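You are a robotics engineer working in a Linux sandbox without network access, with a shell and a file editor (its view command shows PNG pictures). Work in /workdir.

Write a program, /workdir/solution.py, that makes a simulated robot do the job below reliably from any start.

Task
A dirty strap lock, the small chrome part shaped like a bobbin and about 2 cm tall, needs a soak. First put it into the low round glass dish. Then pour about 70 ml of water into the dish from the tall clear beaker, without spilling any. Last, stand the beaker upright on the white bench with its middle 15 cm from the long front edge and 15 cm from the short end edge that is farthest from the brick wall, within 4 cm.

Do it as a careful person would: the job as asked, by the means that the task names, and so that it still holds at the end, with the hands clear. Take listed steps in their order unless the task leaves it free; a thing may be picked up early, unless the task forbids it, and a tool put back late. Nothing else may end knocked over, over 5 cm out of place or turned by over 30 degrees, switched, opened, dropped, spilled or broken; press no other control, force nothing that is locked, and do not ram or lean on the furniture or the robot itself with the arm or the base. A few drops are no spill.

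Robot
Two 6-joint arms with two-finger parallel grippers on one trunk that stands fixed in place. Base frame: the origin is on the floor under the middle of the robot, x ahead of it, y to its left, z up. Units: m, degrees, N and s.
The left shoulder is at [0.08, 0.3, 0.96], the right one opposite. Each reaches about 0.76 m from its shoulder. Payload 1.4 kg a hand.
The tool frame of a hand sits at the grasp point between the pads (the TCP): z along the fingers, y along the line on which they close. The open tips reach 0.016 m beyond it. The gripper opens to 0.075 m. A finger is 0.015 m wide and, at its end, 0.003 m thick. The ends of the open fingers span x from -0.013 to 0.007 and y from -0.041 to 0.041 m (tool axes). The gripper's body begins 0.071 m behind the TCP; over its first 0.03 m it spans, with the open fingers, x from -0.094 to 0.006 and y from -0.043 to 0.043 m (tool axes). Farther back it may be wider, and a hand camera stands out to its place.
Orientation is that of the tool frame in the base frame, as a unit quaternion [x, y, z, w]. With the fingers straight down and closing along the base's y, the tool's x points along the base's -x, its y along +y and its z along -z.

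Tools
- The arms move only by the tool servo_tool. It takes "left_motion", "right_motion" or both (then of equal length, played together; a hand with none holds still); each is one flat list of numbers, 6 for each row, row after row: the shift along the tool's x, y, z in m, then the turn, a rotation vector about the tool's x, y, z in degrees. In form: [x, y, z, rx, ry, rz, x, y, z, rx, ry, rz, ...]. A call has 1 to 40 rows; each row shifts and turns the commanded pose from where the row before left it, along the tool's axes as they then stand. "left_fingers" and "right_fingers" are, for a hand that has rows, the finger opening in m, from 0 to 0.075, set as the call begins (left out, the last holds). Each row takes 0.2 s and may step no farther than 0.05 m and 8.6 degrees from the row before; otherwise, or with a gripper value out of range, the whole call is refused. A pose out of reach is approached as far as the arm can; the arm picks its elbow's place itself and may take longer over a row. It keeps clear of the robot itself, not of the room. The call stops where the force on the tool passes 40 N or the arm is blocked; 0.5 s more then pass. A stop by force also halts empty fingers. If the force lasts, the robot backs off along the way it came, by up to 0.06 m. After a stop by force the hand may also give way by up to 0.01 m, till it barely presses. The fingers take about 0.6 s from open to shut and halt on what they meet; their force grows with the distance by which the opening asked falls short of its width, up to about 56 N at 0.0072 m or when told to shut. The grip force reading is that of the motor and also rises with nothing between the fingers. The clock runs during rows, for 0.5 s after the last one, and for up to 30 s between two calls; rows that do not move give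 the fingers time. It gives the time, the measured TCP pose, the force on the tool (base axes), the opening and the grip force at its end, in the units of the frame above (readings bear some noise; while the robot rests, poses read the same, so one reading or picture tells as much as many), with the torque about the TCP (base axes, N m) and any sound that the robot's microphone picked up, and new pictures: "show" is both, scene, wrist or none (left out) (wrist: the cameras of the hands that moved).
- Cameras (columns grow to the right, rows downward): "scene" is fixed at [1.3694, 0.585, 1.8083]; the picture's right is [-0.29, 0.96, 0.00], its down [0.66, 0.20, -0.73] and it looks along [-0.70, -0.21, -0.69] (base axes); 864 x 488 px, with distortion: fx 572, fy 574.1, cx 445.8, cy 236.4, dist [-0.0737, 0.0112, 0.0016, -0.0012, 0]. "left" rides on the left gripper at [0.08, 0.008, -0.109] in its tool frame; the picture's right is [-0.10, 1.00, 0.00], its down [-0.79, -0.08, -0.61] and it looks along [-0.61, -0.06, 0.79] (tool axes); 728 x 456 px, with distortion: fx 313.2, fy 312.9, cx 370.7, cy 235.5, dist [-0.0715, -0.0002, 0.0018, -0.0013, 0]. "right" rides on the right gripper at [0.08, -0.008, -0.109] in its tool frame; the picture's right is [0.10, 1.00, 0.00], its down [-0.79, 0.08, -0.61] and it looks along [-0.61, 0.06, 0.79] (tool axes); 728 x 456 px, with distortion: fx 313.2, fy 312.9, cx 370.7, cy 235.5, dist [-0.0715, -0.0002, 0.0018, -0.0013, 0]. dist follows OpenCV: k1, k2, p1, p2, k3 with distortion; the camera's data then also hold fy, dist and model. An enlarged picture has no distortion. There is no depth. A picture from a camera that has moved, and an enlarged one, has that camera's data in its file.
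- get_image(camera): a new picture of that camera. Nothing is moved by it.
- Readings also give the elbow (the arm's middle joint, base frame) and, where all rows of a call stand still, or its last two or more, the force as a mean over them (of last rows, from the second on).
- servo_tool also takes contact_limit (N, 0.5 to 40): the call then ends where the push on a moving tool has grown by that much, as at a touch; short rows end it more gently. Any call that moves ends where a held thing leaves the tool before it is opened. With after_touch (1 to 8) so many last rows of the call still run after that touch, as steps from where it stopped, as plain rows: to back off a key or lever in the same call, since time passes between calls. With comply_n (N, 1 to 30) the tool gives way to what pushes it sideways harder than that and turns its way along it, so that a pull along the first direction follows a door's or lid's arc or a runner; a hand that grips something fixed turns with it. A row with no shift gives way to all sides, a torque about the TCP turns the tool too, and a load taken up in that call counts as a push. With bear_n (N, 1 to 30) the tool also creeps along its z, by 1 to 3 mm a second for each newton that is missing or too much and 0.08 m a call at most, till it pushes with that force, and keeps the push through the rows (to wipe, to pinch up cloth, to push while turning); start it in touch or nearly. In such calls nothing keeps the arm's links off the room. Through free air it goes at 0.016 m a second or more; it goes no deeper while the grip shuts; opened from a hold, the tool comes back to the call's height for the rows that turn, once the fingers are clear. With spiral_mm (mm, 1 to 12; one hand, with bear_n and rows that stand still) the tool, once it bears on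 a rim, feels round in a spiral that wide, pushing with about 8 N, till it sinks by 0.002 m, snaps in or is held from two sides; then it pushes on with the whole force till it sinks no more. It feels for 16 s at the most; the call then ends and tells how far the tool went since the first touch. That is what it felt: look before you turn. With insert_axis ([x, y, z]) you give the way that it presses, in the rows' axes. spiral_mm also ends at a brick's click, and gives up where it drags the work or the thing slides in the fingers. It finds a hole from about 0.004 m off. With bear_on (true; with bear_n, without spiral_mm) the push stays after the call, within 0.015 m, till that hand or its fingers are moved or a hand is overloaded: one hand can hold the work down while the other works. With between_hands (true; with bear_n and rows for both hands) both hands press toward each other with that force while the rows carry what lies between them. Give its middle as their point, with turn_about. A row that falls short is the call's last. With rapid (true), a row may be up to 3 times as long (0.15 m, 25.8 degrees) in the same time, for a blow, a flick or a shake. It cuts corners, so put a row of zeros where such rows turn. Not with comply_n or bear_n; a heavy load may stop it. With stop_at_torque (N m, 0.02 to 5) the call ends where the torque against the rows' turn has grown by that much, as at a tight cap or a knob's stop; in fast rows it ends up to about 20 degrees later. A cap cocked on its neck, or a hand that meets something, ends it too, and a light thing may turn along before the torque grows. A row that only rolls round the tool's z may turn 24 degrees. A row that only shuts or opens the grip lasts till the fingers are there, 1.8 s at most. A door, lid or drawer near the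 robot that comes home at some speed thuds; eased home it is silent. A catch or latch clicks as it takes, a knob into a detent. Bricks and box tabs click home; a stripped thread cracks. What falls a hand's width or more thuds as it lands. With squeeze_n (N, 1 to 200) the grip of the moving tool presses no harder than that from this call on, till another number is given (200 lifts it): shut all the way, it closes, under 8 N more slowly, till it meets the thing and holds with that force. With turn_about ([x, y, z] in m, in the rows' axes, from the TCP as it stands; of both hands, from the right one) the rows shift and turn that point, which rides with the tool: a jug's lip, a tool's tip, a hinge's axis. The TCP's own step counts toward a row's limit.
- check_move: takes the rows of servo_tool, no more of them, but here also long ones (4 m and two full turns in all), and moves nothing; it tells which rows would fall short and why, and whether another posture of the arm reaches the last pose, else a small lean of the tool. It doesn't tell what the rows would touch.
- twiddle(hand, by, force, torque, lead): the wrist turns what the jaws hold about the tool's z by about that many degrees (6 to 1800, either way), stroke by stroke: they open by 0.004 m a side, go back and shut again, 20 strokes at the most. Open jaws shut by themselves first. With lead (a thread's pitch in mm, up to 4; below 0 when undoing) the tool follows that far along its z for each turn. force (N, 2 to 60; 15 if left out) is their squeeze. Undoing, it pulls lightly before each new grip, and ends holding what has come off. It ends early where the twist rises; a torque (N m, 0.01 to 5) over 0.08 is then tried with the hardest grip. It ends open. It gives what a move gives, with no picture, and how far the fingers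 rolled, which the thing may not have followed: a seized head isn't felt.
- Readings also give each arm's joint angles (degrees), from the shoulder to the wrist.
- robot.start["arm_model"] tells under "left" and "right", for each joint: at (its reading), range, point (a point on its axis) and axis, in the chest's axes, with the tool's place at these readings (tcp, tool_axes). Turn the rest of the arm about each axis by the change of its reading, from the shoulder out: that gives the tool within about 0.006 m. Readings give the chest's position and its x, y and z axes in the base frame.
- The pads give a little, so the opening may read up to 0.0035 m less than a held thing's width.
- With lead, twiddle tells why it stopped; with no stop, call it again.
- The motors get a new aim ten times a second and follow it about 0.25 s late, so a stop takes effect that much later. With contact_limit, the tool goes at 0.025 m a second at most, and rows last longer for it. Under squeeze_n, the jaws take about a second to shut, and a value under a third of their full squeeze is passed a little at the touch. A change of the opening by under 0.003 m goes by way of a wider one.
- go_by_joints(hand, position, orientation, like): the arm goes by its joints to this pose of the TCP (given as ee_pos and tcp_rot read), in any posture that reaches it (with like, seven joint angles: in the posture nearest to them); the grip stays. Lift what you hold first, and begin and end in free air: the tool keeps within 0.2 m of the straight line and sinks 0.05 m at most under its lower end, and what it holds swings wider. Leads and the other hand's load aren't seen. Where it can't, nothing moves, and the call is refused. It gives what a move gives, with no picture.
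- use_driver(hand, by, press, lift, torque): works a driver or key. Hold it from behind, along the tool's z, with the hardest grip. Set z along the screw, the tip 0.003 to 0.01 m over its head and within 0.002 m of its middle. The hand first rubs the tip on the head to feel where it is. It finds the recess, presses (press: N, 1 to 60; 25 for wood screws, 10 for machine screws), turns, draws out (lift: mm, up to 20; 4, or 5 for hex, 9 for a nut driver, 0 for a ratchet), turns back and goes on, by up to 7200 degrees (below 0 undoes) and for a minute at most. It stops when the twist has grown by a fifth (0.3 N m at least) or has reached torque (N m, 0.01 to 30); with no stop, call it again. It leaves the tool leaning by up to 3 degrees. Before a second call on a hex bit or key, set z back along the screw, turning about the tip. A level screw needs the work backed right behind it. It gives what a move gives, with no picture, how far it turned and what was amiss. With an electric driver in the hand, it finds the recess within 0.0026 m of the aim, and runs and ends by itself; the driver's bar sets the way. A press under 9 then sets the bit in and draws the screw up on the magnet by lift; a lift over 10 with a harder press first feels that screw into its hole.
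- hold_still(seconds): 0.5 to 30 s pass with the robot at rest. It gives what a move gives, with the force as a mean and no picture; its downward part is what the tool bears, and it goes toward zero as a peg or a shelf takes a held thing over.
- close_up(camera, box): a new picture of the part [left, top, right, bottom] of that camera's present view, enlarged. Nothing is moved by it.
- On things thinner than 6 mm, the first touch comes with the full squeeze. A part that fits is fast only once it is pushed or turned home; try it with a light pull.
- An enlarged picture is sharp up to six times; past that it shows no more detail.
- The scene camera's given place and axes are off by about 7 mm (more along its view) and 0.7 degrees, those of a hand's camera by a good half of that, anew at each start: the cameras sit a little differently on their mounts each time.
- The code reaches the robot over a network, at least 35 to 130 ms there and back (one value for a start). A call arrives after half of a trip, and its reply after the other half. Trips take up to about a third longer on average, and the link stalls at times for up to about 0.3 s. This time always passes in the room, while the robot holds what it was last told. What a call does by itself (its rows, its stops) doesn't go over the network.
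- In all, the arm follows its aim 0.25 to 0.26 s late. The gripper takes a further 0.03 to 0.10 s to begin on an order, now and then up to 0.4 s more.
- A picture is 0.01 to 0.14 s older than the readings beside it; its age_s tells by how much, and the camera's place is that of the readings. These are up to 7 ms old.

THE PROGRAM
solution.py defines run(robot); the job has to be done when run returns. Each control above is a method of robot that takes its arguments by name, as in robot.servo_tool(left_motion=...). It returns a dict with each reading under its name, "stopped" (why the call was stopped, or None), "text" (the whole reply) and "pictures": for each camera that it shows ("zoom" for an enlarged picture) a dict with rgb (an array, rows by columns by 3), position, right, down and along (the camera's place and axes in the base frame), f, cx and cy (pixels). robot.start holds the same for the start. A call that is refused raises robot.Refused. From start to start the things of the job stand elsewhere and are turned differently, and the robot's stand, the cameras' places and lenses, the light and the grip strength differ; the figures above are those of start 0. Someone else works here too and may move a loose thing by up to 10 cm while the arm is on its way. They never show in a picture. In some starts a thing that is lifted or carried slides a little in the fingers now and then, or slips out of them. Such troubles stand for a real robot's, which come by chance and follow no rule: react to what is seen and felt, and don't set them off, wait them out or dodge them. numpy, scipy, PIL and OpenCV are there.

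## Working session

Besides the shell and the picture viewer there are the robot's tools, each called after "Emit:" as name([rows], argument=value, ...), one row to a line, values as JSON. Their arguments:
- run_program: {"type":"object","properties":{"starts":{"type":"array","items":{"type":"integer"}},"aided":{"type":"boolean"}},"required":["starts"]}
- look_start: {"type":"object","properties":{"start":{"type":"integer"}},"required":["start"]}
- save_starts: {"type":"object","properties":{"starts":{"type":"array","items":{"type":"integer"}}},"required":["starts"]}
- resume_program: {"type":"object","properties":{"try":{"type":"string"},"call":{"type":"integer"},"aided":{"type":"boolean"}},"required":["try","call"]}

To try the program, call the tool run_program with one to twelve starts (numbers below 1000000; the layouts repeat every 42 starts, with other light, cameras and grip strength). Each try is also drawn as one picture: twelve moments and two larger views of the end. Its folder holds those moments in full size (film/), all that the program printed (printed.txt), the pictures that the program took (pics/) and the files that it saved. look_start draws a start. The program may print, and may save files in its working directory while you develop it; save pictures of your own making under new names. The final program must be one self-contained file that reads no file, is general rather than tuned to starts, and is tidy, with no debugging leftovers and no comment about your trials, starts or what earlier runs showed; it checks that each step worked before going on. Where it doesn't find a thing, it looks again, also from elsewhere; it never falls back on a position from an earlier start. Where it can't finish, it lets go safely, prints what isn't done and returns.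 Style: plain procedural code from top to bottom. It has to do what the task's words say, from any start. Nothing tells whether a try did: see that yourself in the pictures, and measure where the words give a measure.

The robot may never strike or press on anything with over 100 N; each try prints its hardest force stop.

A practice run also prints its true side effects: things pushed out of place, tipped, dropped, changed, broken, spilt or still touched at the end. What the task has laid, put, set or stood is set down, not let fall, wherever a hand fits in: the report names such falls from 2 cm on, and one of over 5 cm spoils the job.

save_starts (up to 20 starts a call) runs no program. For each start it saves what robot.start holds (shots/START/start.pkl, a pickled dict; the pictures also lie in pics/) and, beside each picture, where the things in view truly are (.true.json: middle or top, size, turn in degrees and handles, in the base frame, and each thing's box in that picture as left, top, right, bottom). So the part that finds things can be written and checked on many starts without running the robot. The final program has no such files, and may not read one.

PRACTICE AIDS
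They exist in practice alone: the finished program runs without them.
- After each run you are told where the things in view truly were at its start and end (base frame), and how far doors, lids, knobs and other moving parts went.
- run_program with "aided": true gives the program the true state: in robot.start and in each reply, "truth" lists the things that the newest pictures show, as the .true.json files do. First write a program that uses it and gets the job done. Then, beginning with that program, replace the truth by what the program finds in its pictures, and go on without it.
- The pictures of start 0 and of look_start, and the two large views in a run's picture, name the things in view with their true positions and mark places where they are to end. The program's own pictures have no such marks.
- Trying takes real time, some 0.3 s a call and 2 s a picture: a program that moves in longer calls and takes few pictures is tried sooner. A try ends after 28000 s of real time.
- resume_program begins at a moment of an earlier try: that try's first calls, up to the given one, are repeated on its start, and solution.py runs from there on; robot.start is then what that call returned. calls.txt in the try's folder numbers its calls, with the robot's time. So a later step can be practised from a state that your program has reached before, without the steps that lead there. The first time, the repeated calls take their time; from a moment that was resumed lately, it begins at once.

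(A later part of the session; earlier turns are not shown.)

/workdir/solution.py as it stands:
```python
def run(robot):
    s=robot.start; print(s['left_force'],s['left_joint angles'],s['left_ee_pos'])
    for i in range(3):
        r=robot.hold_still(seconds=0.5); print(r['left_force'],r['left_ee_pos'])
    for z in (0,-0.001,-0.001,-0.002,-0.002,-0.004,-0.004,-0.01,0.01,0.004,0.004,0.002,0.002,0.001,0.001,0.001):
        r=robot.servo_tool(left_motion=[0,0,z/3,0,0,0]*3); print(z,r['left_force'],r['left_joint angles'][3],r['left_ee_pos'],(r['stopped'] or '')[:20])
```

```bash
cd /workdir; cat build.sh; wc -l src/*.py; cat src/p1_motion.py
```

```text
#!/bin/sh
cd /workdir; if [ "$1" = final ]; then cat src/p*.py | grep -v '#D$' > solution.py; else cat src/p*.py > solution.py; fi; python -m pyflakes solution.py 2>/dev/null; python -c "import ast;ast.parse(open('/workdir/solution.py').read())"; wc -l solution.py
  223 src/p1_motion.py
  238 src/p2_vision.py
  233 src/p3_look.py
  188 src/p4_plan.py
  422 src/p5_task.py
   43 src/p6_debug.py
 1347 total
"""Put the strap lock into the dish, pour 70 ml of water on it, and stand the beaker at its place."""

import cv2
import numpy as np
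from scipy import ndimage
from scipy.spatial.transform import Rotation

WANTED_ML = 70
BEAKER_PLACE = np.array([0.15, 0.15, 0.0])  # from the bench's front edge and from its end edge


class Retry(Exception):
    """Something is not as expected: look again and plan anew."""


class GiveUp(Exception):
    """The job can't go on."""


# ---------------------------------------------------------------- geometry
# A pose is a 4 x 4 matrix, a path a stack of them. Lengths are in m, angles in degrees.

UP = np.array([0.0, 0.0, 1.0])
FLAT = np.array([1.0, 1.0, 0.0])


def length(v):
    return np.linalg.norm(v, axis=-1)


def unit(v):
    return v / np.maximum(length(v), 1e-12)[..., None]


def heading(azimuth):
    return np.array([np.cos(np.radians(azimuth)), np.sin(np.radians(azimuth)), 0.0])


def azimuth_of(v):
    return np.degrees(np.arctan2(v[..., 1], v[..., 0]))


def turn(vectors):
    return Rotation.from_rotvec(np.reshape(vectors, (-1, 3)), degrees=True).as_matrix().reshape(np.shape(vectors) + (3,))


def turn_between(a, b):
    return Rotation.from_matrix(b[:3, :3] @ a[:3, :3].T).as_rotvec(degrees=True)


def make_pose(place, axes):
    pose = np.zeros(np.broadcast_shapes(np.shape(place)[:-1], np.shape(axes)[:-2]) + (4, 4))
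    pose[..., :3, :3], pose[..., :3, 3], pose[..., 3, 3] = axes, place, 1
    return pose


def tool_axes(azimuth, pitch):
    """The fingers point toward the azimuth, by the pitch below level."""
    return Rotation.from_euler("ZY", [azimuth, 90 + pitch], degrees=True).as_matrix()


def shifted(pose, shift):
    return make_pose(pose[..., :3, 3] + shift, pose[..., :3, :3])


def backed(pose, back, up, dip=0):
    """A tool pose drawn back on the level, raised, and with its fingers dipped."""
    return shifted(pose, up * UP - back * unit(pose[..., :3, 2] * FLAT)) @ make_pose(np.zeros(3), turn([0, dip, 0]))


def apply(pose, points):
    if np.ndim(points) == 1:
        return pose[..., :3, :3] @ points + pose[..., :3, 3]
    return points @ np.swapaxes(pose[..., :3, :3], -1, -2) + pose[..., None, :3, 3]


def between(a, b, parts):
    parts = parts[:, None]
    return make_pose(a[:3, 3] + parts * (b - a)[:3, 3], turn(parts * turn_between(a, b)) @ a[:3, :3])


def straight(poses, step, swing):
    """A path along straight lines through the poses, without the first."""
    path = []
    for a, b in zip(poses[:-1], poses[1:]):
        count = int(max(length((b - a)[:3, 3]) / step, length(turn_between(a, b)) / swing)) + 1
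        path.append(between(a, b, np.arange(1, count + 1) / count))
    return np.concatenate(path)


def best_of(found, keep):
    return sorted(found, key=lambda one: -one[0])[:keep]


# ---------------------------------------------------------------- the arms

HANDS = ("left", "right")
SIDE = {"left": 1, "right": -1}
OTHER = {"left": "right", "right": "left"}
TURRET = {"left": np.array([0.06, 0.3, 0.96]), "right": np.array([0.06, -0.3, 0.96])}
SHOULDER, UPPER_ARM, FOREARM, WRIST, CRANK = 0.02, 0.264, 0.2522, 0.074, 13.77
WRIST_TO_TCP = np.array([0.044, 0.0, 0.166])
JOINT_MIN = np.array([-140, -86, CRANK, -86, -86, -109])
JOINT_MAX = np.array([140, 116, 173, 87.5, 86, 109])
STIFFNESS = np.radians([80, 80, 90, 12, 12, 12])  # N m a degree
FRICTION_LAG = np.array([0.25, 0.6, 0.6, 0.5, 0.35, 0.35])
WIDE_OPEN = 0.075


def arm_chain(hand, joints):
    """For rows of joint angles: the tool's poses, a point on each joint, and its axis."""
    q = np.radians(joints)
    out = np.stack([np.cos(q[:, 0]), np.sin(q[:, 0]), 0 * q[:, 0]], -1)
    across = np.cross(UP, out)
    leans = (q[:, 1], q[:, 1] + q[:, 2] - np.radians(CRANK), q[:, 1:4].sum(1))
    points = [TURRET[hand] + 0 * out, TURRET[hand] + SHOULDER * out]
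    for link, lean in zip((UPPER_ARM, FOREARM, WRIST), leans):
        points.append(points[-1] + link * (np.sin(lean)[:, None] * out + np.cos(lean)[:, None] * UP))
    wrist = Rotation.from_euler("ZYX", np.stack([q[:, 0], leans[2], q[:, 4]], -1)).as_matrix()
    axes = wrist @ turn(joints[:, 5:] * UP)
    spins = [UP + 0 * out, across, across, across, wrist[:, :, 0], wrist[:, :, 2]]
    poses = make_pose(points[-1] + axes @ WRIST_TO_TCP, axes)
    return poses, np.stack(points + points[-1:], 1), np.stack(spins, 1)


def joints_for(hand, poses):
    """Joint angles for poses, and by how much the stretched arm falls short of each."""
    w = apply(poses, -WRIST_TO_TCP) - TURRET[hand]
    out = unit(w * FLAT)
    across = np.einsum("...i,...ij->...j", np.cross(UP, out), poses[..., :3, :3])
    lean = np.arctan2((out * poses[..., :3, 2]).sum(-1), poses[..., 2, 2]) % (2 * np.pi)
    r = length(w * FLAT) - SHOULDER - WRIST * np.sin(lean)
    h = w[..., 2] - WRIST * np.cos(lean)
    bend = np.arccos(np.clip((r * r + h * h - UPPER_ARM ** 2 - FOREARM ** 2) / (2 * UPPER_ARM * FOREARM), -1, 1))
    shoulder = np.arctan2(r, h) - np.arctan2(FOREARM * np.sin(bend), UPPER_ARM + FOREARM * np.cos(bend))
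    elbow = bend + np.radians(CRANK)
    joints = np.stack([np.arctan2(w[..., 1], w[..., 0]), shoulder, elbow, lean - shoulder - elbow,
                       -np.arcsin(np.clip(across[..., 2], -1, 1)), np.arctan2(across[..., 0], across[..., 1])], -1)
    return np.degrees(joints), np.hypot(r, h) - UPPER_ARM - FOREARM


def take_readings(arm, reply):
    hand = arm["hand"]
    a = reply[hand + "_joint angles"]
    mirror = -SIDE[hand]
    arm["joints"] = np.array([mirror * a[0], a[1], a[3], a[4], mirror * (a[5] - 90), mirror * a[6]])
    arm["read"] = make_pose(reply[hand + "_ee_pos"], Rotation.from_quat(reply[hand + "_tcp_rot"]).as_matrix())
    arm["gap"] = reply[hand + "_finger_gap"]


def new_arm(robot, hand):
    """aim is the pose that the hand is to read, command what the motors were told so as to get there.
    shift and twist are how the readings differ from the scene camera's frame, in which all plans are made."""
    arm = {"robot": robot, "hand": hand, "held": None, "load": 0.0, "drift": np.zeros(6), "trim": np.zeros(6),
           "shift": np.zeros(3), "twist": np.eye(3), "bearings": {}, "way out": []}
    take_readings(arm, robot.start)
    arm["aim"] = arm["command"] = arm["read"]
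    return arm


def as_read(arm, poses):
    return make_pose(poses[..., :3, 3] + arm["shift"], poses[..., :3, :3] @ arm["twist"].T)


def where(arm, which="aim"):
    return make_pose(arm[which][:3, 3] - arm["shift"], arm[which][:3, :3] @ arm["twist"])


def send(arm, commands, **options):
    """Play commanded poses as rows."""
    path = np.concatenate([[arm["command"]], straight([arm["command"], *commands], 0.045, 8.0)])
    steps = np.linalg.inv(path[:-1]) @ path[1:]
    rows = np.hstack([steps[:, :3, 3], Rotation.from_matrix(steps[:, :3, :3]).as_rotvec(degrees=True)])
    for batch in np.array_split(rows, (len(rows) + 39) // 40):
        reply = arm["robot"].servo_tool(**{arm["hand"] + "_motion": batch.ravel().tolist()}, **options)
        take_readings(arm, reply)
        trace(arm, reply)  #D
        if reply["stopped"] or "out of reach" in reply["text"]:
            arm.update(aim=arm["read"], command=arm["read"], drift=np.zeros(6), trim=np.zeros(6))
            raise Retry(f"the {arm['hand']} arm stopped short ({reply['stopped'] or 'out of reach'})")
    arm["command"] = path[-1]


def follow(arm, path, **options):
    """Follow a path, leading each joint by what friction and the load hold it back."""
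    path = as_read(arm, np.reshape(path, (-1, 4, 4)))
    wanted, short = joints_for(arm["hand"], path)
    if short.max() > 0.015:
        raise Retry("a move is out of reach")
    _, points, spins = arm_chain(arm["hand"], wanted)
    sag = arm["load"] * np.cross(spins, path[:, None, :3, 3] - points)[..., 2] / STIFFNESS
    changes = np.diff(wanted, axis=0, prepend=[joints_for(arm["hand"], arm["aim"])[0]])
    commands = []
    for q, give, change in zip(wanted, sag, changes):
        arm["drift"] = np.clip(arm["drift"] + change / 0.3, -1, 1)
        arm["trim"] = arm["trim"] * np.exp(-np.abs(change).max() / 25)
        commands.append(np.clip(q + give + FRICTION_LAG * arm["drift"] + arm["trim"], JOINT_MIN, JOINT_MAX))
    arm["aim"] = path[-1]
    send(arm, arm_chain(arm["hand"], np.array(commands))[0], **options)


def move(arm, poses, step):
    """Go in straight lines through the poses, by a step a row."""
    follow(arm, straight([where(arm), *poses], step, 1 + 180 * step))


def learn_trim(arm, gain):
    error = joints_for(arm["hand"], arm["aim"])[0] - arm["joints"]
    arm["trim"] = np.clip(arm["trim"] + gain * error, -2.5, 2.5)


def settle(arm, tolerance=0.002):
    """Nudge the joints until the hand reads what was aimed at; a degree counts like 2 mm."""
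    for _ in range(3):
        if max(length((arm["aim"] - arm["read"])[:3, 3]), 0.002 * length(turn_between(arm["aim"], arm["read"]))) < tolerance:
            break
        learn_trim(arm, 0.8)
        follow(arm, where(arm))


def set_fingers(arm, gap, **options):
    """Open or shut the fingers where they stand."""
    send(arm, [arm["command"]] * 6, **{arm["hand"] + "_fingers": gap}, **options)
```

```bash
cd /workdir; cat src/p2_vision.py
```

```text
# ---------------------------------------------------------------- the things
# All three are round.
# rings: height, radius, degrees that show on either side of the near point from above and from below, half thickness
# walls: height and radius at both ends; inside: the same for the inner wall; sure: the least score of a true sighting
# grips: the fingers' pitch, the TCP's height, how far it stays short of the axis; way: stops before a grip (back, up, dip)

BEAKER = {"name": "beaker", "height": 0.11, "radius": 0.036, "weight": 2.5, "sure": 0.42,
          "rings": [(0.109, 0.0351, 180, 180, 0.0011), (0.109, 0.0351, 180, 180, -0.0011), (0.0003, 0.0317, 90, 90, 0)],
          "walls": [(0.002, 0.0327, 0.107, 0.0357)], "inside": (0.002, 0.0317, 0.11, 0.034),
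          "grips": [(28, 0.064, 0.002), (34, 0.064, 0.002), (21, 0.075, 0.003), (14, 0.086, 0.004), (7, 0.096, 0.006)],
          "way": [(0.13, 0.065, 24), (0.07, 0.012, 3), (0.035, 0.003, 0)], "open": WIDE_OPEN, "gaps": (0.06, 0.0735), "squeeze": 40}
DISH = {"name": "dish", "height": 0.035, "radius": 0.04, "sure": 0.42,
        "rings": [(0.0344, 0.0389, 180, 180, 0.0012), (0.0344, 0.0389, 180, 180, -0.0012), (0.0003, 0.0347, 90, 90, 0)],
        "walls": [(0.002, 0.0359, 0.032, 0.0397)], "inside": (0.006, 0.035, 0.035, 0.039),
        "grips": [(48, 0.027, 0.001), (42, 0.027, 0.0), (35, 0.031, 0.002), (28, 0.044, 0.014), (22, 0.058, 0.02)],
        "way": [(0.035, 0.06, 0)]}
LOCK = {"name": "strap lock", "height": 0.024, "radius": 0.009, "weight": 0.0, "sure": 0.47,
        "rings": [(0.0003, 0.0087, 90, 180, 0), (0.0056, 0.0087, 135, 90, 0), (0.0074, 0.006, 90, 90, 0), (0.0233, 0.0051, 180, 90, 0)],
        "walls": [(0.0005, 0.009, 0.005, 0.009), (0.008, 0.006, 0.022, 0.006)],
        "grips": [(48, 0.0225, 0.006), (42, 0.0225, 0.006), (58, 0.023, 0.005), (36, 0.0235, 0.007)],
        "way": [(0.13, 0.11, 8), (0.045, 0.05, 0), (0.018, 0.022, 0)], "open": 0.04, "gaps": (0.006, 0.03), "squeeze": 25}
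THINGS = (BEAKER, DISH, LOCK)
LYING_AXES = [unit(heading(azimuth) - 0.16 * UP) for azimuth in range(0, 360, 20)]
LYING_HEIGHT, LYING_SURE = 0.008, 0.33  # the strap lock on its side
BENCH_TOP, BENCH_THICKNESS = 0.94, 0.03


# ---------------------------------------------------------------- finding things in a picture

def project(picture, points):
    d = points - picture["position"]
    depth = np.maximum(d @ picture["along"], 1e-3)
    x, y = d @ picture["right"] / depth, d @ picture["down"] / depth
    if "dist" in picture:
        k1, k2, p1, p2, _ = picture["dist"]
        r2 = np.minimum(x * x + y * y, 3.0)
        scale = 1 + k1 * r2 + k2 * r2 * r2
        x, y = (x * scale + 2 * p1 * x * y + p2 * (r2 + 2 * x * x),
                y * scale + 2 * p2 * x * y + p1 * (r2 + 2 * y * y))
    return np.stack([picture["cx"] + picture["f"] * x, picture["cy"] + picture.get("fy", picture["f"]) * y], -1)


def on_level(picture, point, height):
    """Where the line of sight through a point meets a level."""
    ray = point - picture["position"]
    return picture["position"] + ray * (height - picture["position"][2]) / ray[2]


def sample(image, pixels):
    """The image's values at the pixels, zero outside of it."""
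    spots = pixels.astype(np.float32).reshape(-1, pixels.shape[-2], 2)
    return cv2.remap(image, spots, None, cv2.INTER_LINEAR).reshape(pixels.shape[:-1] + image.shape[2:])


def blurred(image, sigma):
    return cv2.GaussianBlur(image, (0, 0), sigma)


def edge_field(picture, sigma=1.0):
    """For each pixel its edge's strength (0 to 1) and direction, as a vector of twice the angle."""
    image = blurred(np.log(picture["rgb"].astype(np.float32) + 20), sigma)
    gx, gy = cv2.Sobel(image, -1, 1, 0, scale=1 / 8), cv2.Sobel(image, -1, 0, 1, scale=1 / 8)
    xx, yy, xy = (gx * gx).mean(2), (gy * gy).mean(2), (gx * gy).mean(2)
    slope = np.sqrt(xx + yy) + 1e-6
    grain = 0.004 + 3 * np.percentile(slope, 25)
    field = np.dstack([xx - yy, 2 * xy]) / (slope * (slope + grain))[..., None]
    if "hidden" in picture:
        field[picture["hidden"]] = 0
    return field.astype(np.float32)


def outline(thing, foot, axis, eye, count=200):
    """Points on the lines that a thing shows to an eye, and the way of the line at each."""
    height = (eye - foot) @ axis
    toward = eye - foot - height * axis
    away = max(np.linalg.norm(toward), 1e-6)
    near = toward / away
    side = np.cross(axis, near)
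    rings = [(h, r, above if height > h else below, thickness) for h, r, above, below, thickness in thing["rings"]]
    spacing = (sum(2 * r * np.radians(arc) for _, r, arc, _ in rings)
               + sum(2 * (h1 - h0) for h0, _, h1, _ in thing["walls"])) / count
    points, ways = [], []
    for h, r, arc, thickness in rings:
        t = np.radians(np.linspace(-arc, arc, int(2 * r * np.radians(arc) / spacing)))[:, None]
        ring = foot + h * axis + r * (np.cos(t) * near + np.sin(t) * side)
        ways.append(np.cos(t) * side - np.sin(t) * near)
        points.append(ring + thickness * unit(np.cross(ways[-1], ring - eye)))
    for h0, r0, h1, r1 in thing["walls"]:
        graze = np.clip((r0 + (r1 - r0) * (height - h0) / (h1 - h0)) / away, -1, 1)
        for sign in (-1, 1):
            out = graze * near + sign * np.sqrt(1 - graze ** 2) * side
            line = np.linspace(h0 * axis + r0 * out, h1 * axis + r1 * out, int((h1 - h0) / spacing) + 2)
            points.append(foot + line)
            ways.append(unit(line[-1] - line[0]) + 0 * line)
    return np.concatenate(points), np.concatenate(ways)


def edge_keys(picture, points, ways):
    """What the edge field holds where lines run through the points in these ways."""
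    u, v = np.moveaxis(unit(project(picture, points + 1e-4 * ways) - project(picture, points)), -1, 0)
    return np.stack([v * v - u * u, -2 * u * v], -1).astype(np.float32)


def agreement(field, pixels, keys):
    return (sample(field, pixels) * keys).sum(-1).mean(-1)


def pixels_a_metre(picture, point):
    return picture["f"] / max((point - picture["position"]) @ picture["along"], 1e-3)


def middle_of(thing, foot, axis):
    return foot + axis * thing["height"] / 2


def skin_of(thing):
    return np.array([thing["radius"] * heading(azimuth) + height * UP
                     for azimuth in range(0, 360, 30) for height in (0, thing["height"])])


def sweep(picture, field, thing, foot, axis, reach, stride):
    """Slide a thing's outline up to reach across the view. Gives the best two (score, foot, axis)."""
    points, ways = outline(thing, foot, axis, picture["position"], 80)
    pixels, keys = project(picture, points).astype(np.float32), edge_keys(picture, points, ways)
    scale = pixels_a_metre(picture, middle_of(thing, foot, axis))
    steps = np.arange(-int(reach * scale / stride), int(reach * scale / stride) + 1) * stride
    shifts = np.stack(np.meshgrid(steps, steps), -1).astype(np.float32)
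    scores = np.array([agreement(field, pixels + row[:, None], keys) for row in shifts])
    peaks = np.argwhere(scores == ndimage.maximum_filter(scores, 7))
    across = np.array([picture["right"], picture["down"]]) / scale
    return best_of([(scores[i, j], foot + shifts[i, j] @ across, axis)
                    for i, j in peaks[np.argsort(-scores[tuple(peaks.T)])[:2]]], 2)


def polish(picture, field, thing, foot, axis, spread, swing, doubt):
    """Better a pose by ever smaller trial moves, at first of spread (m) and swing (degrees)."""
    dice = np.random.default_rng(0)
    for size in np.geomspace(1, 0.12, 10):
        points, ways = outline(thing, foot, axis, picture["position"])
        pivot = points.mean(0)
        moves = dice.normal(size=(160, 7)) * (dice.random((160, 7)) < 0.6) * size
        moves[0] = 0
        pivots = pivot + spread * (moves[:, :3] + moves[:, 3:4] * (pivot - picture["position"]) / (2 * thing["radius"]))
        spins = turn(moves[:, 4:] * swing)
        trials = (points - pivot) @ np.swapaxes(spins, 1, 2) + pivots[:, None]
        feet, axes = spins @ (foot - pivot) + pivots, spins @ axis
        scores = agreement(field, project(picture, trials), edge_keys(picture, points, ways)) - doubt(feet, axes)
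        foot, axis = feet[scores.argmax()], axes[scores.argmax()]
    return scores.max(), foot, axis


def fit(picture, thing, middle, axes, reach, depth, lean):
    """Find a thing whose middle is up to reach across the view and depth along it from a guess,
    leaning up to lean from one of the axes. Gives (score, foot, axis)."""
    eye = picture["position"]
    distance, view, scale = np.linalg.norm(middle - eye), unit(middle - eye), pixels_a_metre(picture, middle)

    def doubt(feet, tried):
        off = np.linalg.norm(middle_of(thing, feet, tried) - eye, axis=-1) - distance
        leaning = np.degrees(np.arccos(np.clip(tried @ np.transpose(axes), -1, 1))).min(-1)
        return 0.02 * (off / depth) ** 2 + 0.02 * (leaning / lean) ** 2

    slack = max(1 / scale, 0.03 * thing["radius"], reach / 60)
    layers = round(depth / distance * max(thing["radius"], thing["height"] / 2) / (2 * slack))
    rolls = round(np.radians(lean) * thing["height"] / (4 * slack))
    field = edge_field(picture)
    rough = blurred(field, slack * scale)
    found = []
    for axis in [turn(view * lean * k / (rolls + 0.5)) @ a for a in axes for k in range(-rolls, rolls + 1)]:
        for layer in range(-layers, layers + 1):
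            foot = middle + view * depth * layer / (layers + 0.5) - axis * thing["height"] / 2
            found += sweep(picture, rough, thing, foot, axis, reach, 1.5 * slack * scale)
    for sigma, spread, keep in ((slack * scale / 2, slack, 6), (0.7, slack / 2, 3)):
        level = blurred(field, sigma)
        swing = min(lean / 3, np.degrees(spread / thing["radius"]))
        found = [polish(picture, level, thing, foot, axis, spread, swing, doubt) for _, foot, axis in best_of(found, keep)]
    return best_of(found, 1)[0]


def in_view(picture, points, margin=0):
    pixels = project(picture, points)
    return ((pixels >= margin) & (pixels < np.array(picture["rgb"].shape[1::-1]) - margin)).all(-1)


def apart(guesses, keep):
    """The best of (score, place) that don't lie close together."""
    kept = []
    for score, place in best_of(guesses, len(guesses)):
        if len(kept) < keep and all(length(place - other) > 0.02 for _, other in kept):
            kept.append((score, place))
    return kept


def likely_places(picture, thing, cells):
    """Middles of what looks most like the thing around the given spots of the bench, as (score, middle)."""
    field, levels, found = edge_field(picture, 0.7), {}, []
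    for cell in cells[in_view(picture, cells, -20)]:
        sigma = max(round(0.05 * thing["radius"] * pixels_a_metre(picture, cell)), 0.7)
        if sigma not in levels:
            levels[sigma] = blurred(field, sigma)
        found += sweep(picture, levels[sigma], thing, cell, UP, 0.055, 1.4 * sigma)
    height = BENCH_TOP + thing["height"] / 2
    return [(score, on_level(picture, middle_of(thing, foot, UP), height)) for score, foot, _ in found]


def find_corner(picture):
    """The bench's front corner that is away from the brick wall, as a pose with x into the bench
    and y along its front, and about the length (m) seen of the worse seen of the two edges."""
    rgb = blurred(picture["rgb"].astype(np.float32), 0.7)
    warmth = (rgb[..., 0] - rgb[..., 2]) / (rgb[..., 0] + 10)
    wood = np.clip((warmth - 0.3) / 0.15, 0, 1) * (rgb[..., 1] > 0.45 * rgb[..., 0])
    white = np.clip((0.45 - np.abs(warmth)) / 0.15, 0, 1) * np.clip((rgb.min(2) - 50) / 30, 0, 1)
    pivot = np.array([0.5, -0.3, BENCH_TOP])

    def borders(field, inward, along, spots):
        """For each offset of an edge and place of the corner, the length of bench border from there on."""
        lines = pivot + spots[:, None] * inward
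        lines[(picture["position"] - lines) @ inward < 0, 2] -= BENCH_THICKNESS
        points = lines[:, None] + np.arange(spots[0], 0.65, spots[1] - spots[0])[:, None] * along
        outer, on, inner, inside = (project(picture, points + step * inward) for step in (-0.005, 0, 0.005, 0.04))
        line = (sample(field, on) * edge_keys(picture, points, along)).sum(-1)
        floor = sample(wood, outer) * (1 - sample(wood, inner))
        votes = (0.6 * floor + line) * sample(white, inside) - sample(wood, inside) - 0.15 * in_view(picture, points)
        return np.cumsum(votes[:, ::-1], 1)[:, ::-1][:, :len(spots)] * (spots[1] - spots[0])

    yaw = 0
    for sigma, turns, spots in ((2.0, np.arange(-60, 61, 1.0), np.arange(-0.4, 0.4, 0.008)),
                                (1.0, np.arange(-1.5, 1.6, 0.25), np.arange(-0.03, 0.03, 0.002))):
        field, found = edge_field(picture, sigma), []
        for angle in yaw + turns:
            x, y = heading(angle), heading(angle + 90)
            front, end = borders(field, x, y, spots), borders(field, y, x, spots).T
            i, j = np.unravel_index((front + end).argmax(), front.shape)
            found.append((front[i, j] + end[i, j], angle, pivot + spots[i] * x + spots[j] * y, min(front[i, j], end[i, j])))
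        _, yaw, pivot, seen = best_of(found, 1)[0]
    return make_pose(pivot, turn(yaw * UP)), seen
```

```bash
cd /workdir; cat src/p3_look.py
```

```text
# ---------------------------------------------------------------- the hands' shapes and cameras
# In tool axes, with a finger's y counted outward from its pad. A ball is x, y, z and radius.

FINGER_BALLS = np.array([[0.001, 0.002, 0.011, 0.004], [-0.001, 0.003, -0.005, 0.006], [-0.003, 0.006, -0.025, 0.009],
                         [-0.005, 0.011, -0.045, 0.012], [-0.006, 0.011, -0.062, 0.014], [-0.022, 0.003, -0.013, 0.007],
                         [-0.045, 0.006, -0.04, 0.01], [-0.085, 0.01, -0.065, 0.015], [-0.045, 0.008, -0.065, 0.018]])
BODY_BALLS = np.array([[-0.044, 0, -0.11, 0.045], [-0.044, 0, -0.17, 0.04], [-0.044, 0, -0.24, 0.045],
                       [-0.005, 0, -0.08, 0.014], [0.02, 0, -0.12, 0.012], [0.05, 0, -0.12, 0.012], [0.087, 0, -0.12, 0.018]])
FINGER_EDGES = np.array([[[0.005, 0.0054, 0.004], [0.005, 0.0079, -0.01]], [[0.005, 0.0114, -0.019], [0.005, 0.0239, -0.049]],
                         [[-0.012, 0.0, 0.003], [-0.055, 0.0, -0.0477]]])
FINGER_CORNERS = np.array([[0.005, 0, 0.015], [0.005, 0.004, 0.015], [-0.005, 0, 0.013], [0.005, 0.024, -0.049],
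                           [0.005, 0.024, -0.068], [0.005, 0, -0.068], [-0.075, 0, -0.068]])
PALM_CORNERS = np.array([[x, y, z] for x in (0.005, -0.09) for y in (-0.06, 0.06) for z in (-0.065, -0.105)])
WRIST_CORNERS = np.array([[x, y, z] for x in (-0.008, -0.08) for y in (-0.036, 0.036) for z in (-0.1, -0.26)])


def both_fingers(points, gap):
    left = points.copy()
    left[..., 1] += gap / 2
    right = left.copy()
    right[..., 1] *= -1
    return np.concatenate([left, right])


def hand_balls(gap):
    return np.concatenate([both_fingers(FINGER_BALLS, gap), BODY_BALLS])


def carried(picture, pose):
    """The picture with its camera's place and axes put through a pose."""
    axes = {key: pose[:3, :3] @ picture[key] for key in ("right", "down", "along")}
    return {**picture, **axes, "position": apply(pose, np.array(picture["position"]))}


def hand_lens(arm, picture):
    """A hand's camera in tool axes, moved on its mount till the fingers' edges lie where it sees them."""
    lens = carried(picture, np.linalg.inv(arm["read"]))
    edges = both_fingers(FINGER_EDGES, arm["gap"])
    points = np.linspace(edges[:, 0], edges[:, 1], 15).reshape(-1, 3)
    keys = edge_keys(lens, points, np.tile(unit(edges[:, 1] - edges[:, 0]), (15, 1)))
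    field, offset = edge_field(lens), np.zeros(3)
    for sigma, reach in ((2.5, 0.013), (0.5, 0.002)):
        trials = offset + np.stack(np.meshgrid(*[np.linspace(-reach, reach, 19)] * 3), -1).reshape(-1, 3)
        offset = trials[agreement(blurred(field, sigma), project(lens, points + trials[:, None]), keys).argmax()]
    note('mount', offset * 1000)  #D
    return {**lens, "position": lens["position"] - offset}


def camera_now(world, camera):
    if camera == "scene":
        return world["scene"]
    return carried(world["arms"][camera]["lens"], where(world["arms"][camera], "read"))


def hidden_parts(world, camera, picture, middle):
    """The pixels in which the camera's own hand shows, or a hand or its load stands before a point."""
    hidden = np.zeros(picture["rgb"].shape[:2], np.uint8)
    for hand, arm in world["arms"].items():
        parts = [*np.split(both_fingers(FINGER_CORNERS, arm["gap"]), 2), PALM_CORNERS, WRIST_CORNERS]
        if arm["held"] is BEAKER and camera != hand:
            parts.append(apply(np.linalg.inv(arm["grip"]), skin_of(BEAKER)))
        for part in parts:
            corners = apply(where(arm, "read"), part)
            ahead = ((corners - picture["position"]) @ picture["along"]).min() > 0.01
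            if ahead and (camera == hand or (middle - corners.mean(0)) @ picture["along"] > 0.012):
                hull = cv2.convexHull(project(picture, corners).astype(np.int32))
                cv2.fillConvexPoly(hidden, hull, 1)
                cv2.polylines(hidden, [hull], True, 1, 5)
    return hidden > 0


def look(world, camera, middle, radius):
    """A new picture of a ball-shaped region, as much enlarged as it allows."""
    lens = camera_now(world, camera)
    size = np.array(lens["rgb"].shape[1::-1])
    pixels = project(lens, middle + radius * np.array([lens["right"], lens["down"], -lens["right"], -lens["down"]]))
    half = size / 2 * np.clip((np.ptp(pixels, axis=0) / size).max(), 1 / 6, 1)
    centre = np.clip((pixels.min(0) + pixels.max(0)) / 2, half, size - half)
    box = [int(round(v)) for v in (*(centre - half), *(centre + half))]
    reply = world["robot"].close_up(camera=camera, box=box)
    keep_truth(reply)  #D
    picture = {**reply["pictures"]["zoom"], **{key: lens[key] for key in ("position", "right", "down", "along")}}
    return {**picture, "hidden": hidden_parts(world, camera, picture, middle)}


def view_room(world, arm, pose, points):
    """By how much the scene camera's lines of sight to the points pass clear of an arm in this pose."""
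    hinges = arm_chain(arm["hand"], joints_for(arm["hand"], as_read(arm, pose[None]))[0])[1][0] - arm["shift"]
    links = np.linspace(hinges[1:3], hinges[2:4], 8).reshape(-1, 3)
    hand = hand_balls(arm["gap"])
    centres = np.concatenate([links, apply(pose, hand[:, :3])]) - points[:, None]
    radii = np.concatenate([np.full(len(links), 0.05), hand[:, 3]])
    rays = unit(world["scene"]["position"] - points)[:, None]
    nearest = np.maximum((centres * rays).sum(-1, keepdims=True), 0) * rays
    return (length(centres - nearest) - radii).min(-1)


# ---------------------------------------------------------------- keeping track of the things
# world["seen"] holds the middle and the axis of each thing that is on the bench.

def seek(world, camera, thing, middle, axes, reach, lean=None):
    """Look closely for a thing near a guess. Gives its middle, its axis and the picture, or None."""
    picture = look(world, camera, middle, reach + np.hypot(thing["radius"], thing["height"] / 2))
    depth = 0.03 if camera == "scene" else 1.3 * reach
    score, foot, axis = fit(picture, thing, middle, axes, reach, depth, lean or (1 if camera == "scene" else 6))
    pixels = project(picture, outline(thing, foot, axis, picture["position"])[0])
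    shown = sample(np.float32(~picture["hidden"]), pixels).mean()
    log_fit(world, camera, thing, picture, middle, score, shown, foot, axis, axes, reach, depth, lean)  #D
    if score > (LYING_SURE if thing is LOCK and axis[2] < 0.5 else thing["sure"]) * max(shown, 0.5):
        return middle_of(thing, foot, axis), axis, picture
    return None


def spot(world, camera, thing, middle, reach, lying):
    """Note where a thing rests on the bench, if it is found near the guess."""
    found = seek(world, camera, thing, middle, LYING_AXES if lying else [UP], reach, 12 if lying else None)
    if found:
        height = BENCH_TOP + (LYING_HEIGHT if lying else thing["height"] / 2)
        middle = on_level(found[2], found[0], height) if camera == "scene" else found[0] * FLAT + height * UP
        world["seen"][thing["name"]] = (middle, found[1] if lying else UP)
    return bool(found)


def bench_grid(world, inward, along):
    return apply(world["bench"], np.array([[x, y, 0] for x in inward for y in along]))


def bench_tiles(world, camera):
    """Pictures that cover the front part of the bench, each with its share of spots."""
    shares = [bench_grid(world, (0.05, 0.13, 0.21, 0.29), along + np.array([-0.08, 0, 0.08])) for along in (0.15, 0.39, 0.63, 0.87)]
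    return [(look(world, camera, cells.mean(0) + 0.03 * UP, 0.2), cells)
            for cells in shares if in_view(camera_now(world, camera), cells).any()]


def search(world, camera, things):
    """Go over the bench with one camera, for things that stand upright. Gives those that it didn't find."""
    tiles, missing = bench_tiles(world, camera) if things else [], []
    for thing in things:
        guesses = apart([guess for picture, cells in tiles for guess in likely_places(picture, thing, cells)], 5)
        note('guesses', thing['name'], [(round(float(s), 2), m[:2].round(2).tolist()) for s, m in guesses])  #D
        if not any(spot(world, camera, thing, middle, 0.015 if camera == "scene" else 0.05, False) for _, middle in guesses):
            missing.append(thing)
    return missing


def search_fallen_lock(world):
    """Look for the strap lock, also on its side, where the bench shows a small change since it was last seen."""
    guesses = []
    for (earlier, _), (picture, cells) in zip(world["earlier tiles"], bench_tiles(world, "scene")):
        scale = pixels_a_metre(picture, cells.mean(0))
        change = np.log((picture["rgb"] + np.float32(20)) / (earlier["rgb"] + np.float32(20))).mean(2)
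        change = np.abs(blurred(change, 0.001 * scale) - blurred(change, 0.005 * scale))
        blobs = blurred(change, 0.006 * scale) - 2 * blurred(change, 0.02 * scale)
        spots = cells.mean(0) + np.mgrid[-0.17:0.17:0.003, -0.14:0.14:0.003, LYING_HEIGHT:1].reshape(3, -1).T
        room = np.min([view_room(world, arm, where(arm), spots) for arm in world["arms"].values()], 0)
        guesses += list(zip(sample(blobs, project(picture, spots)) * (room > 0.015), spots))
    note('blobs', [(round(float(s), 3), m[:2].round(2).tolist()) for s, m in apart(guesses, 4)])  #D
    return any(score > 0.008 and spot(world, "scene", LOCK, middle, 0.01, lying)
               for score, middle in apart(guesses, 4) for lying in (False, True))


def place_of(world, thing):
    return world["seen"][thing["name"]][0] * FLAT + BENCH_TOP * UP


def is_lying(world, thing):
    return world["seen"][thing["name"]][1][2] < 0.5


def still_there(world, thing):
    if thing["name"] not in world["seen"]:
        return False
    lying = is_lying(world, thing)
    return spot(world, "scene", thing, world["seen"][thing["name"]][0], 0.008 if lying else 0.03, lying)


def on_bench(world):
    """The things that stand by themselves: not in a hand, nor in the dish."""
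    held = [arm["held"] for arm in world["arms"].values()]
    return [thing for thing in THINGS if thing not in held and not (thing is LOCK and world["lock in dish"])]


def check_places(world, things):
    """Make sure that the things have stayed where they were, as far as the arms let the scene camera see."""
    for thing in things:
        before = world["seen"][thing["name"]][0]
        room = min(view_room(world, arm, where(arm), before[None])[0] for arm in world["arms"].values())
        if room > thing["radius"] and not (still_there(world, thing) and length(world["seen"][thing["name"]][0] - before) < 0.01):
            raise Retry(f"the {thing['name']} is not where it was")


def correct(arm, supposed, true, spin):
    """Revise where a hand is taken to be, given where a point that rides with it truly is, and a turn about that."""
    pose = where(arm, "read")
    arm["shift"] = arm["read"][:3, 3] - true - spin @ (pose[:3, 3] - supposed)
    arm["twist"] = arm["read"][:3, :3].T @ spin @ pose[:3, :3]
    note('  shift', arm['hand'], arm['shift'] * 1000, 'twist', Rotation.from_matrix(arm['twist']).as_rotvec(degrees=True))  #D


def sighted(world, arm, thing, reach):
    """Look for a thing with the hand's camera, and learn from that where the hand truly is."""
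    middle, axis = world["seen"][thing["name"]]
    found = seek(world, arm["hand"], thing, middle, [axis], reach, 15 if is_lying(world, thing) else None)
    if found:
        correct(arm, found[0], middle, np.eye(3) if thing is LOCK else turn(np.degrees(np.cross(found[1], UP))))
    return bool(found)


def sight(world, arm, thing, reach):
    if not sighted(world, arm, thing, reach):
        raise Retry(f"the {arm['hand']} hand doesn't see the {thing['name']} where it was")


def held_beaker(arm):
    """The middle and the axis of the beaker in a hand."""
    stand = where(arm, "read") @ np.linalg.inv(arm["grip"])
    return middle_of(BEAKER, stand[:3, 3], stand[:3, 2]), stand[:3, 2]


def watch_beaker(world, arm, cameras):
    """Learn where a hand truly is from where other cameras see its beaker; each tells most across its view."""
    middle, axis = held_beaker(arm)
    weights, pull, axes = np.diag(1 / np.array([0.008, 0.008, 0.005]) ** 2), np.zeros(3), axis
    for camera in cameras:
        found = seek(world, camera, BEAKER, middle, [axis], 0.022, 3)
        if found:
            view = unit(middle - found[2]["position"])
            weight = np.linalg.inv(0.002 ** 2 * np.eye(3) + (0.02 if camera == "scene" else 0.008) ** 2 * np.outer(view, view))
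            weights, pull, axes = weights + weight, pull + weight @ (found[0] - middle), axes + found[1]
    correct(arm, middle, middle + np.linalg.solve(weights, pull), turn(np.degrees(np.cross(axis, unit(axes)))))
    log_pour(world, arm)  #D
```

```bash
cd /workdir; cat src/p4_plan.py
```

```text
# ---------------------------------------------------------------- planning
# Choices are made by cost: about 1 is a little awkward, HOPELESS can't be done.
# A grip is the tool's pose in the frame of a thing: at its foot, z up its axis, x the way the hand faces.

HOPELESS, RELAY_COST = 40, 3
SWINGS = np.arange(-60, 61, 12)  # of the hand, away from straight out
CARRY_HEIGHT = 0.018
FREE_STRIP = (0.06, 0.21)  # the part of the bench, from its front edge, where loads travel and rest


def grips_of(thing):
    return np.array([make_pose([-short, 0, height], tool_axes(0, pitch)) for pitch, height, short in thing["grips"]])


def off_strip(world, points):
    inward = (points - world["bench"][:3, 3]) @ world["bench"][:3, 0]
    return np.maximum(FREE_STRIP[0] - inward, 0) + np.maximum(inward - FREE_STRIP[1], 0) / 2


def clearance(world, centres, radii, others):
    """The least distance from balls to the other things."""
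    least = np.full(centres.shape[:-2], 1.0)
    for thing in others:
        d = centres - place_of(world, thing)
        out, over = np.hypot(d[..., 0], d[..., 1]) - thing["radius"], d[..., 2] - thing["height"]
        away = np.hypot(np.maximum(out, 0), np.maximum(over, 0)) + np.minimum(np.maximum(out, over), 0)
        least = np.minimum(least, (away - radii).min(-1))
    return least


def hand_cost(world, arm, poses, gap, others):
    """What tool poses cost for being near the arm's limits, the bench and the other things."""
    joints, short = joints_for(arm["hand"], as_read(arm, poses))
    room = np.delete(np.minimum(joints - JOINT_MIN, JOINT_MAX - joints), 2, -1).min(-1)
    balls = hand_balls(gap)
    centres = apply(poses, balls[:, :3])
    over_bench = (centres[..., 2] - balls[:, 3]).min(-1) - BENCH_TOP
    return (5 * np.exp(short / 0.008) + 5 * np.exp(-room / 5) + 2 * np.exp(-over_bench / 0.006)
            + 10 * np.exp(-clearance(world, centres, balls[:, 3], others) / 0.008))


def load_cost(world, thing, stands, others):
    """What poses of a carried thing cost for being near the others, high up or off the free strip."""
    feet, room = stands[..., :3, 3], clearance(world, apply(stands, skin_of(thing)), 0, others)
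    return (10 * np.exp(-room / 0.008) + (off_strip(world, feet) / 0.03) ** 2
            + ((feet[..., 2] - BENCH_TOP - CARRY_HEIGHT) / (0.015 if thing is BEAKER else 0.04)) ** 2)


def others_than(world, *things):
    return [thing for thing in on_bench(world) if thing not in things]


def reaching(world, arm, thing, grips, spots):
    """For each grip and each spot, the cost and the tool's pose of the best way to a thing there."""
    facing = azimuth_of(spots + arm["shift"] - TURRET[arm["hand"]])[:, None] + SWINGS
    poses = make_pose(spots[:, None], turn(facing[..., None] * UP)) @ grips[:, None, None]
    gripped = LOCK if thing is DISH else thing
    others = others_than(world, thing, gripped)
    stops = [(0, 0, 0), *thing["way"], np.mean(thing["way"][:2], axis=0)]
    costs = np.max([hand_cost(world, arm, backed(poses, *stop), gripped["open"], others) for stop in stops], 0)
    costs += (SWINGS / 60) ** 2 + 0.2 * np.arange(len(grips))[:, None, None]
    if is_lying(world, thing):
        costs += 1.5 * np.sin(2 * np.radians(facing - azimuth_of(world["seen"][thing["name"]][1]))) ** 2
    best = costs.argmin(-1)
    return costs.min(-1), np.take_along_axis(poses, best[..., None, None, None], 2)[:, :, 0]


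def resting_spots(world, thing, near):
    """Spots where a thing may be stood for a while, the given one first, and what each costs."""
    spots = np.vstack([near, bench_grid(world, np.linspace(*FREE_STRIP, 6), np.arange(0.1, 0.8, 0.025))])
    room = clearance(world, spots[:, None], thing["radius"], others_than(world, thing))
    return spots, 20 * np.exp(-room / 0.012) + (off_strip(world, spots) / 0.02) ** 2 + 2 * length(spots - near)


def choose(world, thing, ending_cost, holder=None):
    """Choose the arm and the grip with which to move a thing toward the step's ending. Gives them
    and a spot at which it has to change hands or grips first, or None if it needn't."""
    here = place_of(world, thing) if holder is None else place_below(holder)
    spots, spot_costs = resting_spots(world, thing, here)
    grips = grips_of(thing)
    tables = [(arm, grips, reaching(world, arm, thing, grips, spots)[0], ending_cost(world, arm, grips))
              for arm in world["arms"].values()]
    onward = RELAY_COST + spot_costs + np.min([costs + endings[:, None] for _, _, costs, endings in tables], (0, 1))
    if holder is not None:
        grips = holder["grip"][None]
        tables = [(holder, grips, reaching(world, holder, thing, grips, spots)[0], ending_cost(world, holder, grips))]
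    options = []
    for arm, grips, costs, endings in tables:
        for grip, cost, ending in zip(grips, costs, endings):
            first = cost[0] if holder is None else 0
            options.append((first + ending, arm, grip, None))
            options.append((first + (cost + onward).min(), arm, grip, spots[(cost + onward).argmin()]))
    cost, arm, grip, relay = min(options, key=lambda option: option[0])
    note('choose', thing['name'], round(cost, 1), arm['hand'], grip[:3, 3] * 1000, round(np.degrees(np.arcsin(-grip[2, 2]))), None if relay is None else relay * 100)  #D
    if cost > HOPELESS:
        raise GiveUp(f"no way was found to move the {thing['name']} within the arms' reach")
    return arm, grip, relay


def stand_of(arm):
    """The pose of the thing that an arm holds."""
    return where(arm) @ np.linalg.inv(arm["grip"])


def place_below(arm):
    return stand_of(arm)[:3, 3] * FLAT + BENCH_TOP * UP


def goal_of(world):
    return apply(world["bench"], BEAKER_PLACE)


def route(world, arm, target, gap):
    """Poses to go through on the way to a target: the straight line, bent by trials till it costs least."""
    parts = np.linspace(0, 1, 33)
    line = between(where(arm), target, parts)
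    weights = np.maximum(1 - np.abs(4 * parts[:, None] - [1, 2, 3]), 0)
    dice, bends, others = np.random.default_rng(0), np.zeros((3, 3)), on_bench(world)
    for spread in (0.1, 0.06, 0.04, 0.025, 0.015, 0.01):
        trials = dice.normal(size=(120, 1, 3)) + 0.6 * dice.normal(size=(120, 3, 3))
        trials = bends + spread * np.linspace(0, 1, 120)[:, None, None] * trials * [1, 1, 0.15 if arm["held"] is BEAKER else 0.7]
        paths = shifted(line, weights @ trials)
        costs = hand_cost(world, arm, paths, gap, others)
        if arm["held"]:
            costs += load_cost(world, arm["held"], paths @ np.linalg.inv(arm["grip"]), others)
        steps = length(np.diff(paths[..., :3, 3], axis=1))
        best = ((steps * (5 + 10 * costs[:, 1:])).sum(1) + 0.3 * costs.max(1)).argmin()
        bends = trials[best]
    note('route', arm['hand'], costs[best, [0, -1]], costs[best].max().round(1), (paths[best, ::8, :3, 3] * 100).round().astype(int).tolist())  #D
    if costs[best].max() > 12 + 2 * costs[best, [0, -1]].max():
        raise Retry(f"the {arm['hand']} hand has no clear way")
    return paths[best, 8::8]


def lookout(arm, azimuth, pitch=45, radius=0.26):
    """A pose near the shoulder and above all that stands on the bench."""
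    return make_pose(TURRET[arm["hand"]] + radius * heading(azimuth) + 0.15 * UP - arm["shift"], tool_axes(azimuth, pitch))


def parking(world, arm):
    """The pose, turned outward, in which an arm hides least of the work from the scene camera."""
    points = np.array([middle for middle, _ in world["seen"].values()] + [goal_of(world)])
    strip = bench_grid(world, FREE_STRIP, np.arange(0.1, 0.8, 0.05))
    poses = [lookout(arm, SIDE[arm["hand"]] * azimuth) for azimuth in (20, 35, 5, 50)]
    return min(poses, key=lambda pose: np.maximum(0.07 - view_room(world, arm, pose, points), 0).sum()
               + 0.1 * (view_room(world, arm, pose, strip) < 0.03).mean())


def pouring(world, facing, way, tilts):
    """Poses of the beaker as it tips toward the dish, with the hand facing one way and the water going another.
    Its lip comes to just past the dish's middle, as low as the bench and the dish's rim allow."""
    ahead, angles = heading(way), np.radians(tilts)
    spins = turn(np.outer(tilts, np.cross(UP, ahead)))
    past = np.interp(tilts, [0, 30, 55], [-0.072, -0.035, 0.004])
    over_bench = np.interp(tilts, [0, 50], [CARRY_HEIGHT + 0.007, 0.016]) + BEAKER["height"] * np.cos(angles)
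    over_rim = DISH["height"] + 0.011 + (DISH["radius"] + past) / np.tan(angles + 1e-6)
    lips = place_of(world, DISH) + np.outer(past, ahead) + np.outer(np.maximum(over_bench, over_rim), UP)
    return make_pose(lips - spins @ (0.035 * ahead + BEAKER["height"] * UP), spins @ turn(facing * UP))


def best_pour(world, arm, grips):
    """For each grip the cost of the best pour, the way that the hand faces in it, and the way of the water.
    The water leaves well ahead of the lower finger, and rather toward the other hand, which watches."""
    outward = azimuth_of(place_of(world, DISH) + arm["shift"] - TURRET[arm["hand"]])
    options = np.array([(swing, aside) for swing in SWINGS for aside in (-68, -55, -40, 40, 55, 68)])
    ways = outward + np.cumsum(options, 1)
    stands = np.array([pouring(world, facing, way, np.array([0, 25, 50, 62, 73])) for facing, way in ways])
    costs = hand_cost(world, arm, stands @ grips[:, None, None], 0.07, [DISH]).max(-1)
    costs += (options[:, 0] / 60) ** 2 + (68 - np.abs(options[:, 1])) / 60 + (off_strip(world, stands[:, 0, :3, 3]) / 0.025) ** 2
    costs += 1 - np.cos(np.radians(ways[:, 1] - azimuth_of(TURRET[OTHER[arm["hand"]]] - place_of(world, DISH))))
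    if arm["held"]:
        costs += 4 * length((stands[:, 0] - stand_of(arm))[:, :3, 3]) - 4 * length(place_of(world, DISH) - stand_of(arm)[:3, 3])
    costs += ((grips[:, 2, 3] - grips_of(BEAKER)[0, 2, 3]) / 0.013)[:, None] ** 2
    return costs.min(1), ways[costs.argmin(1)]


def dish_cost(world, arm, grips):
    return np.full(len(grips), 2 * reaching(world, arm, DISH, grips_of(DISH), place_of(world, DISH)[None])[0].min())


def place_cost(world, arm, grips):
    return reaching(world, arm, BEAKER, grips, goal_of(world)[None])[0][:, 0]


def pour_cost(world, arm, grips):
    return best_pour(world, arm, grips)[0] + np.minimum(place_cost(world, arm, grips), RELAY_COST)
```

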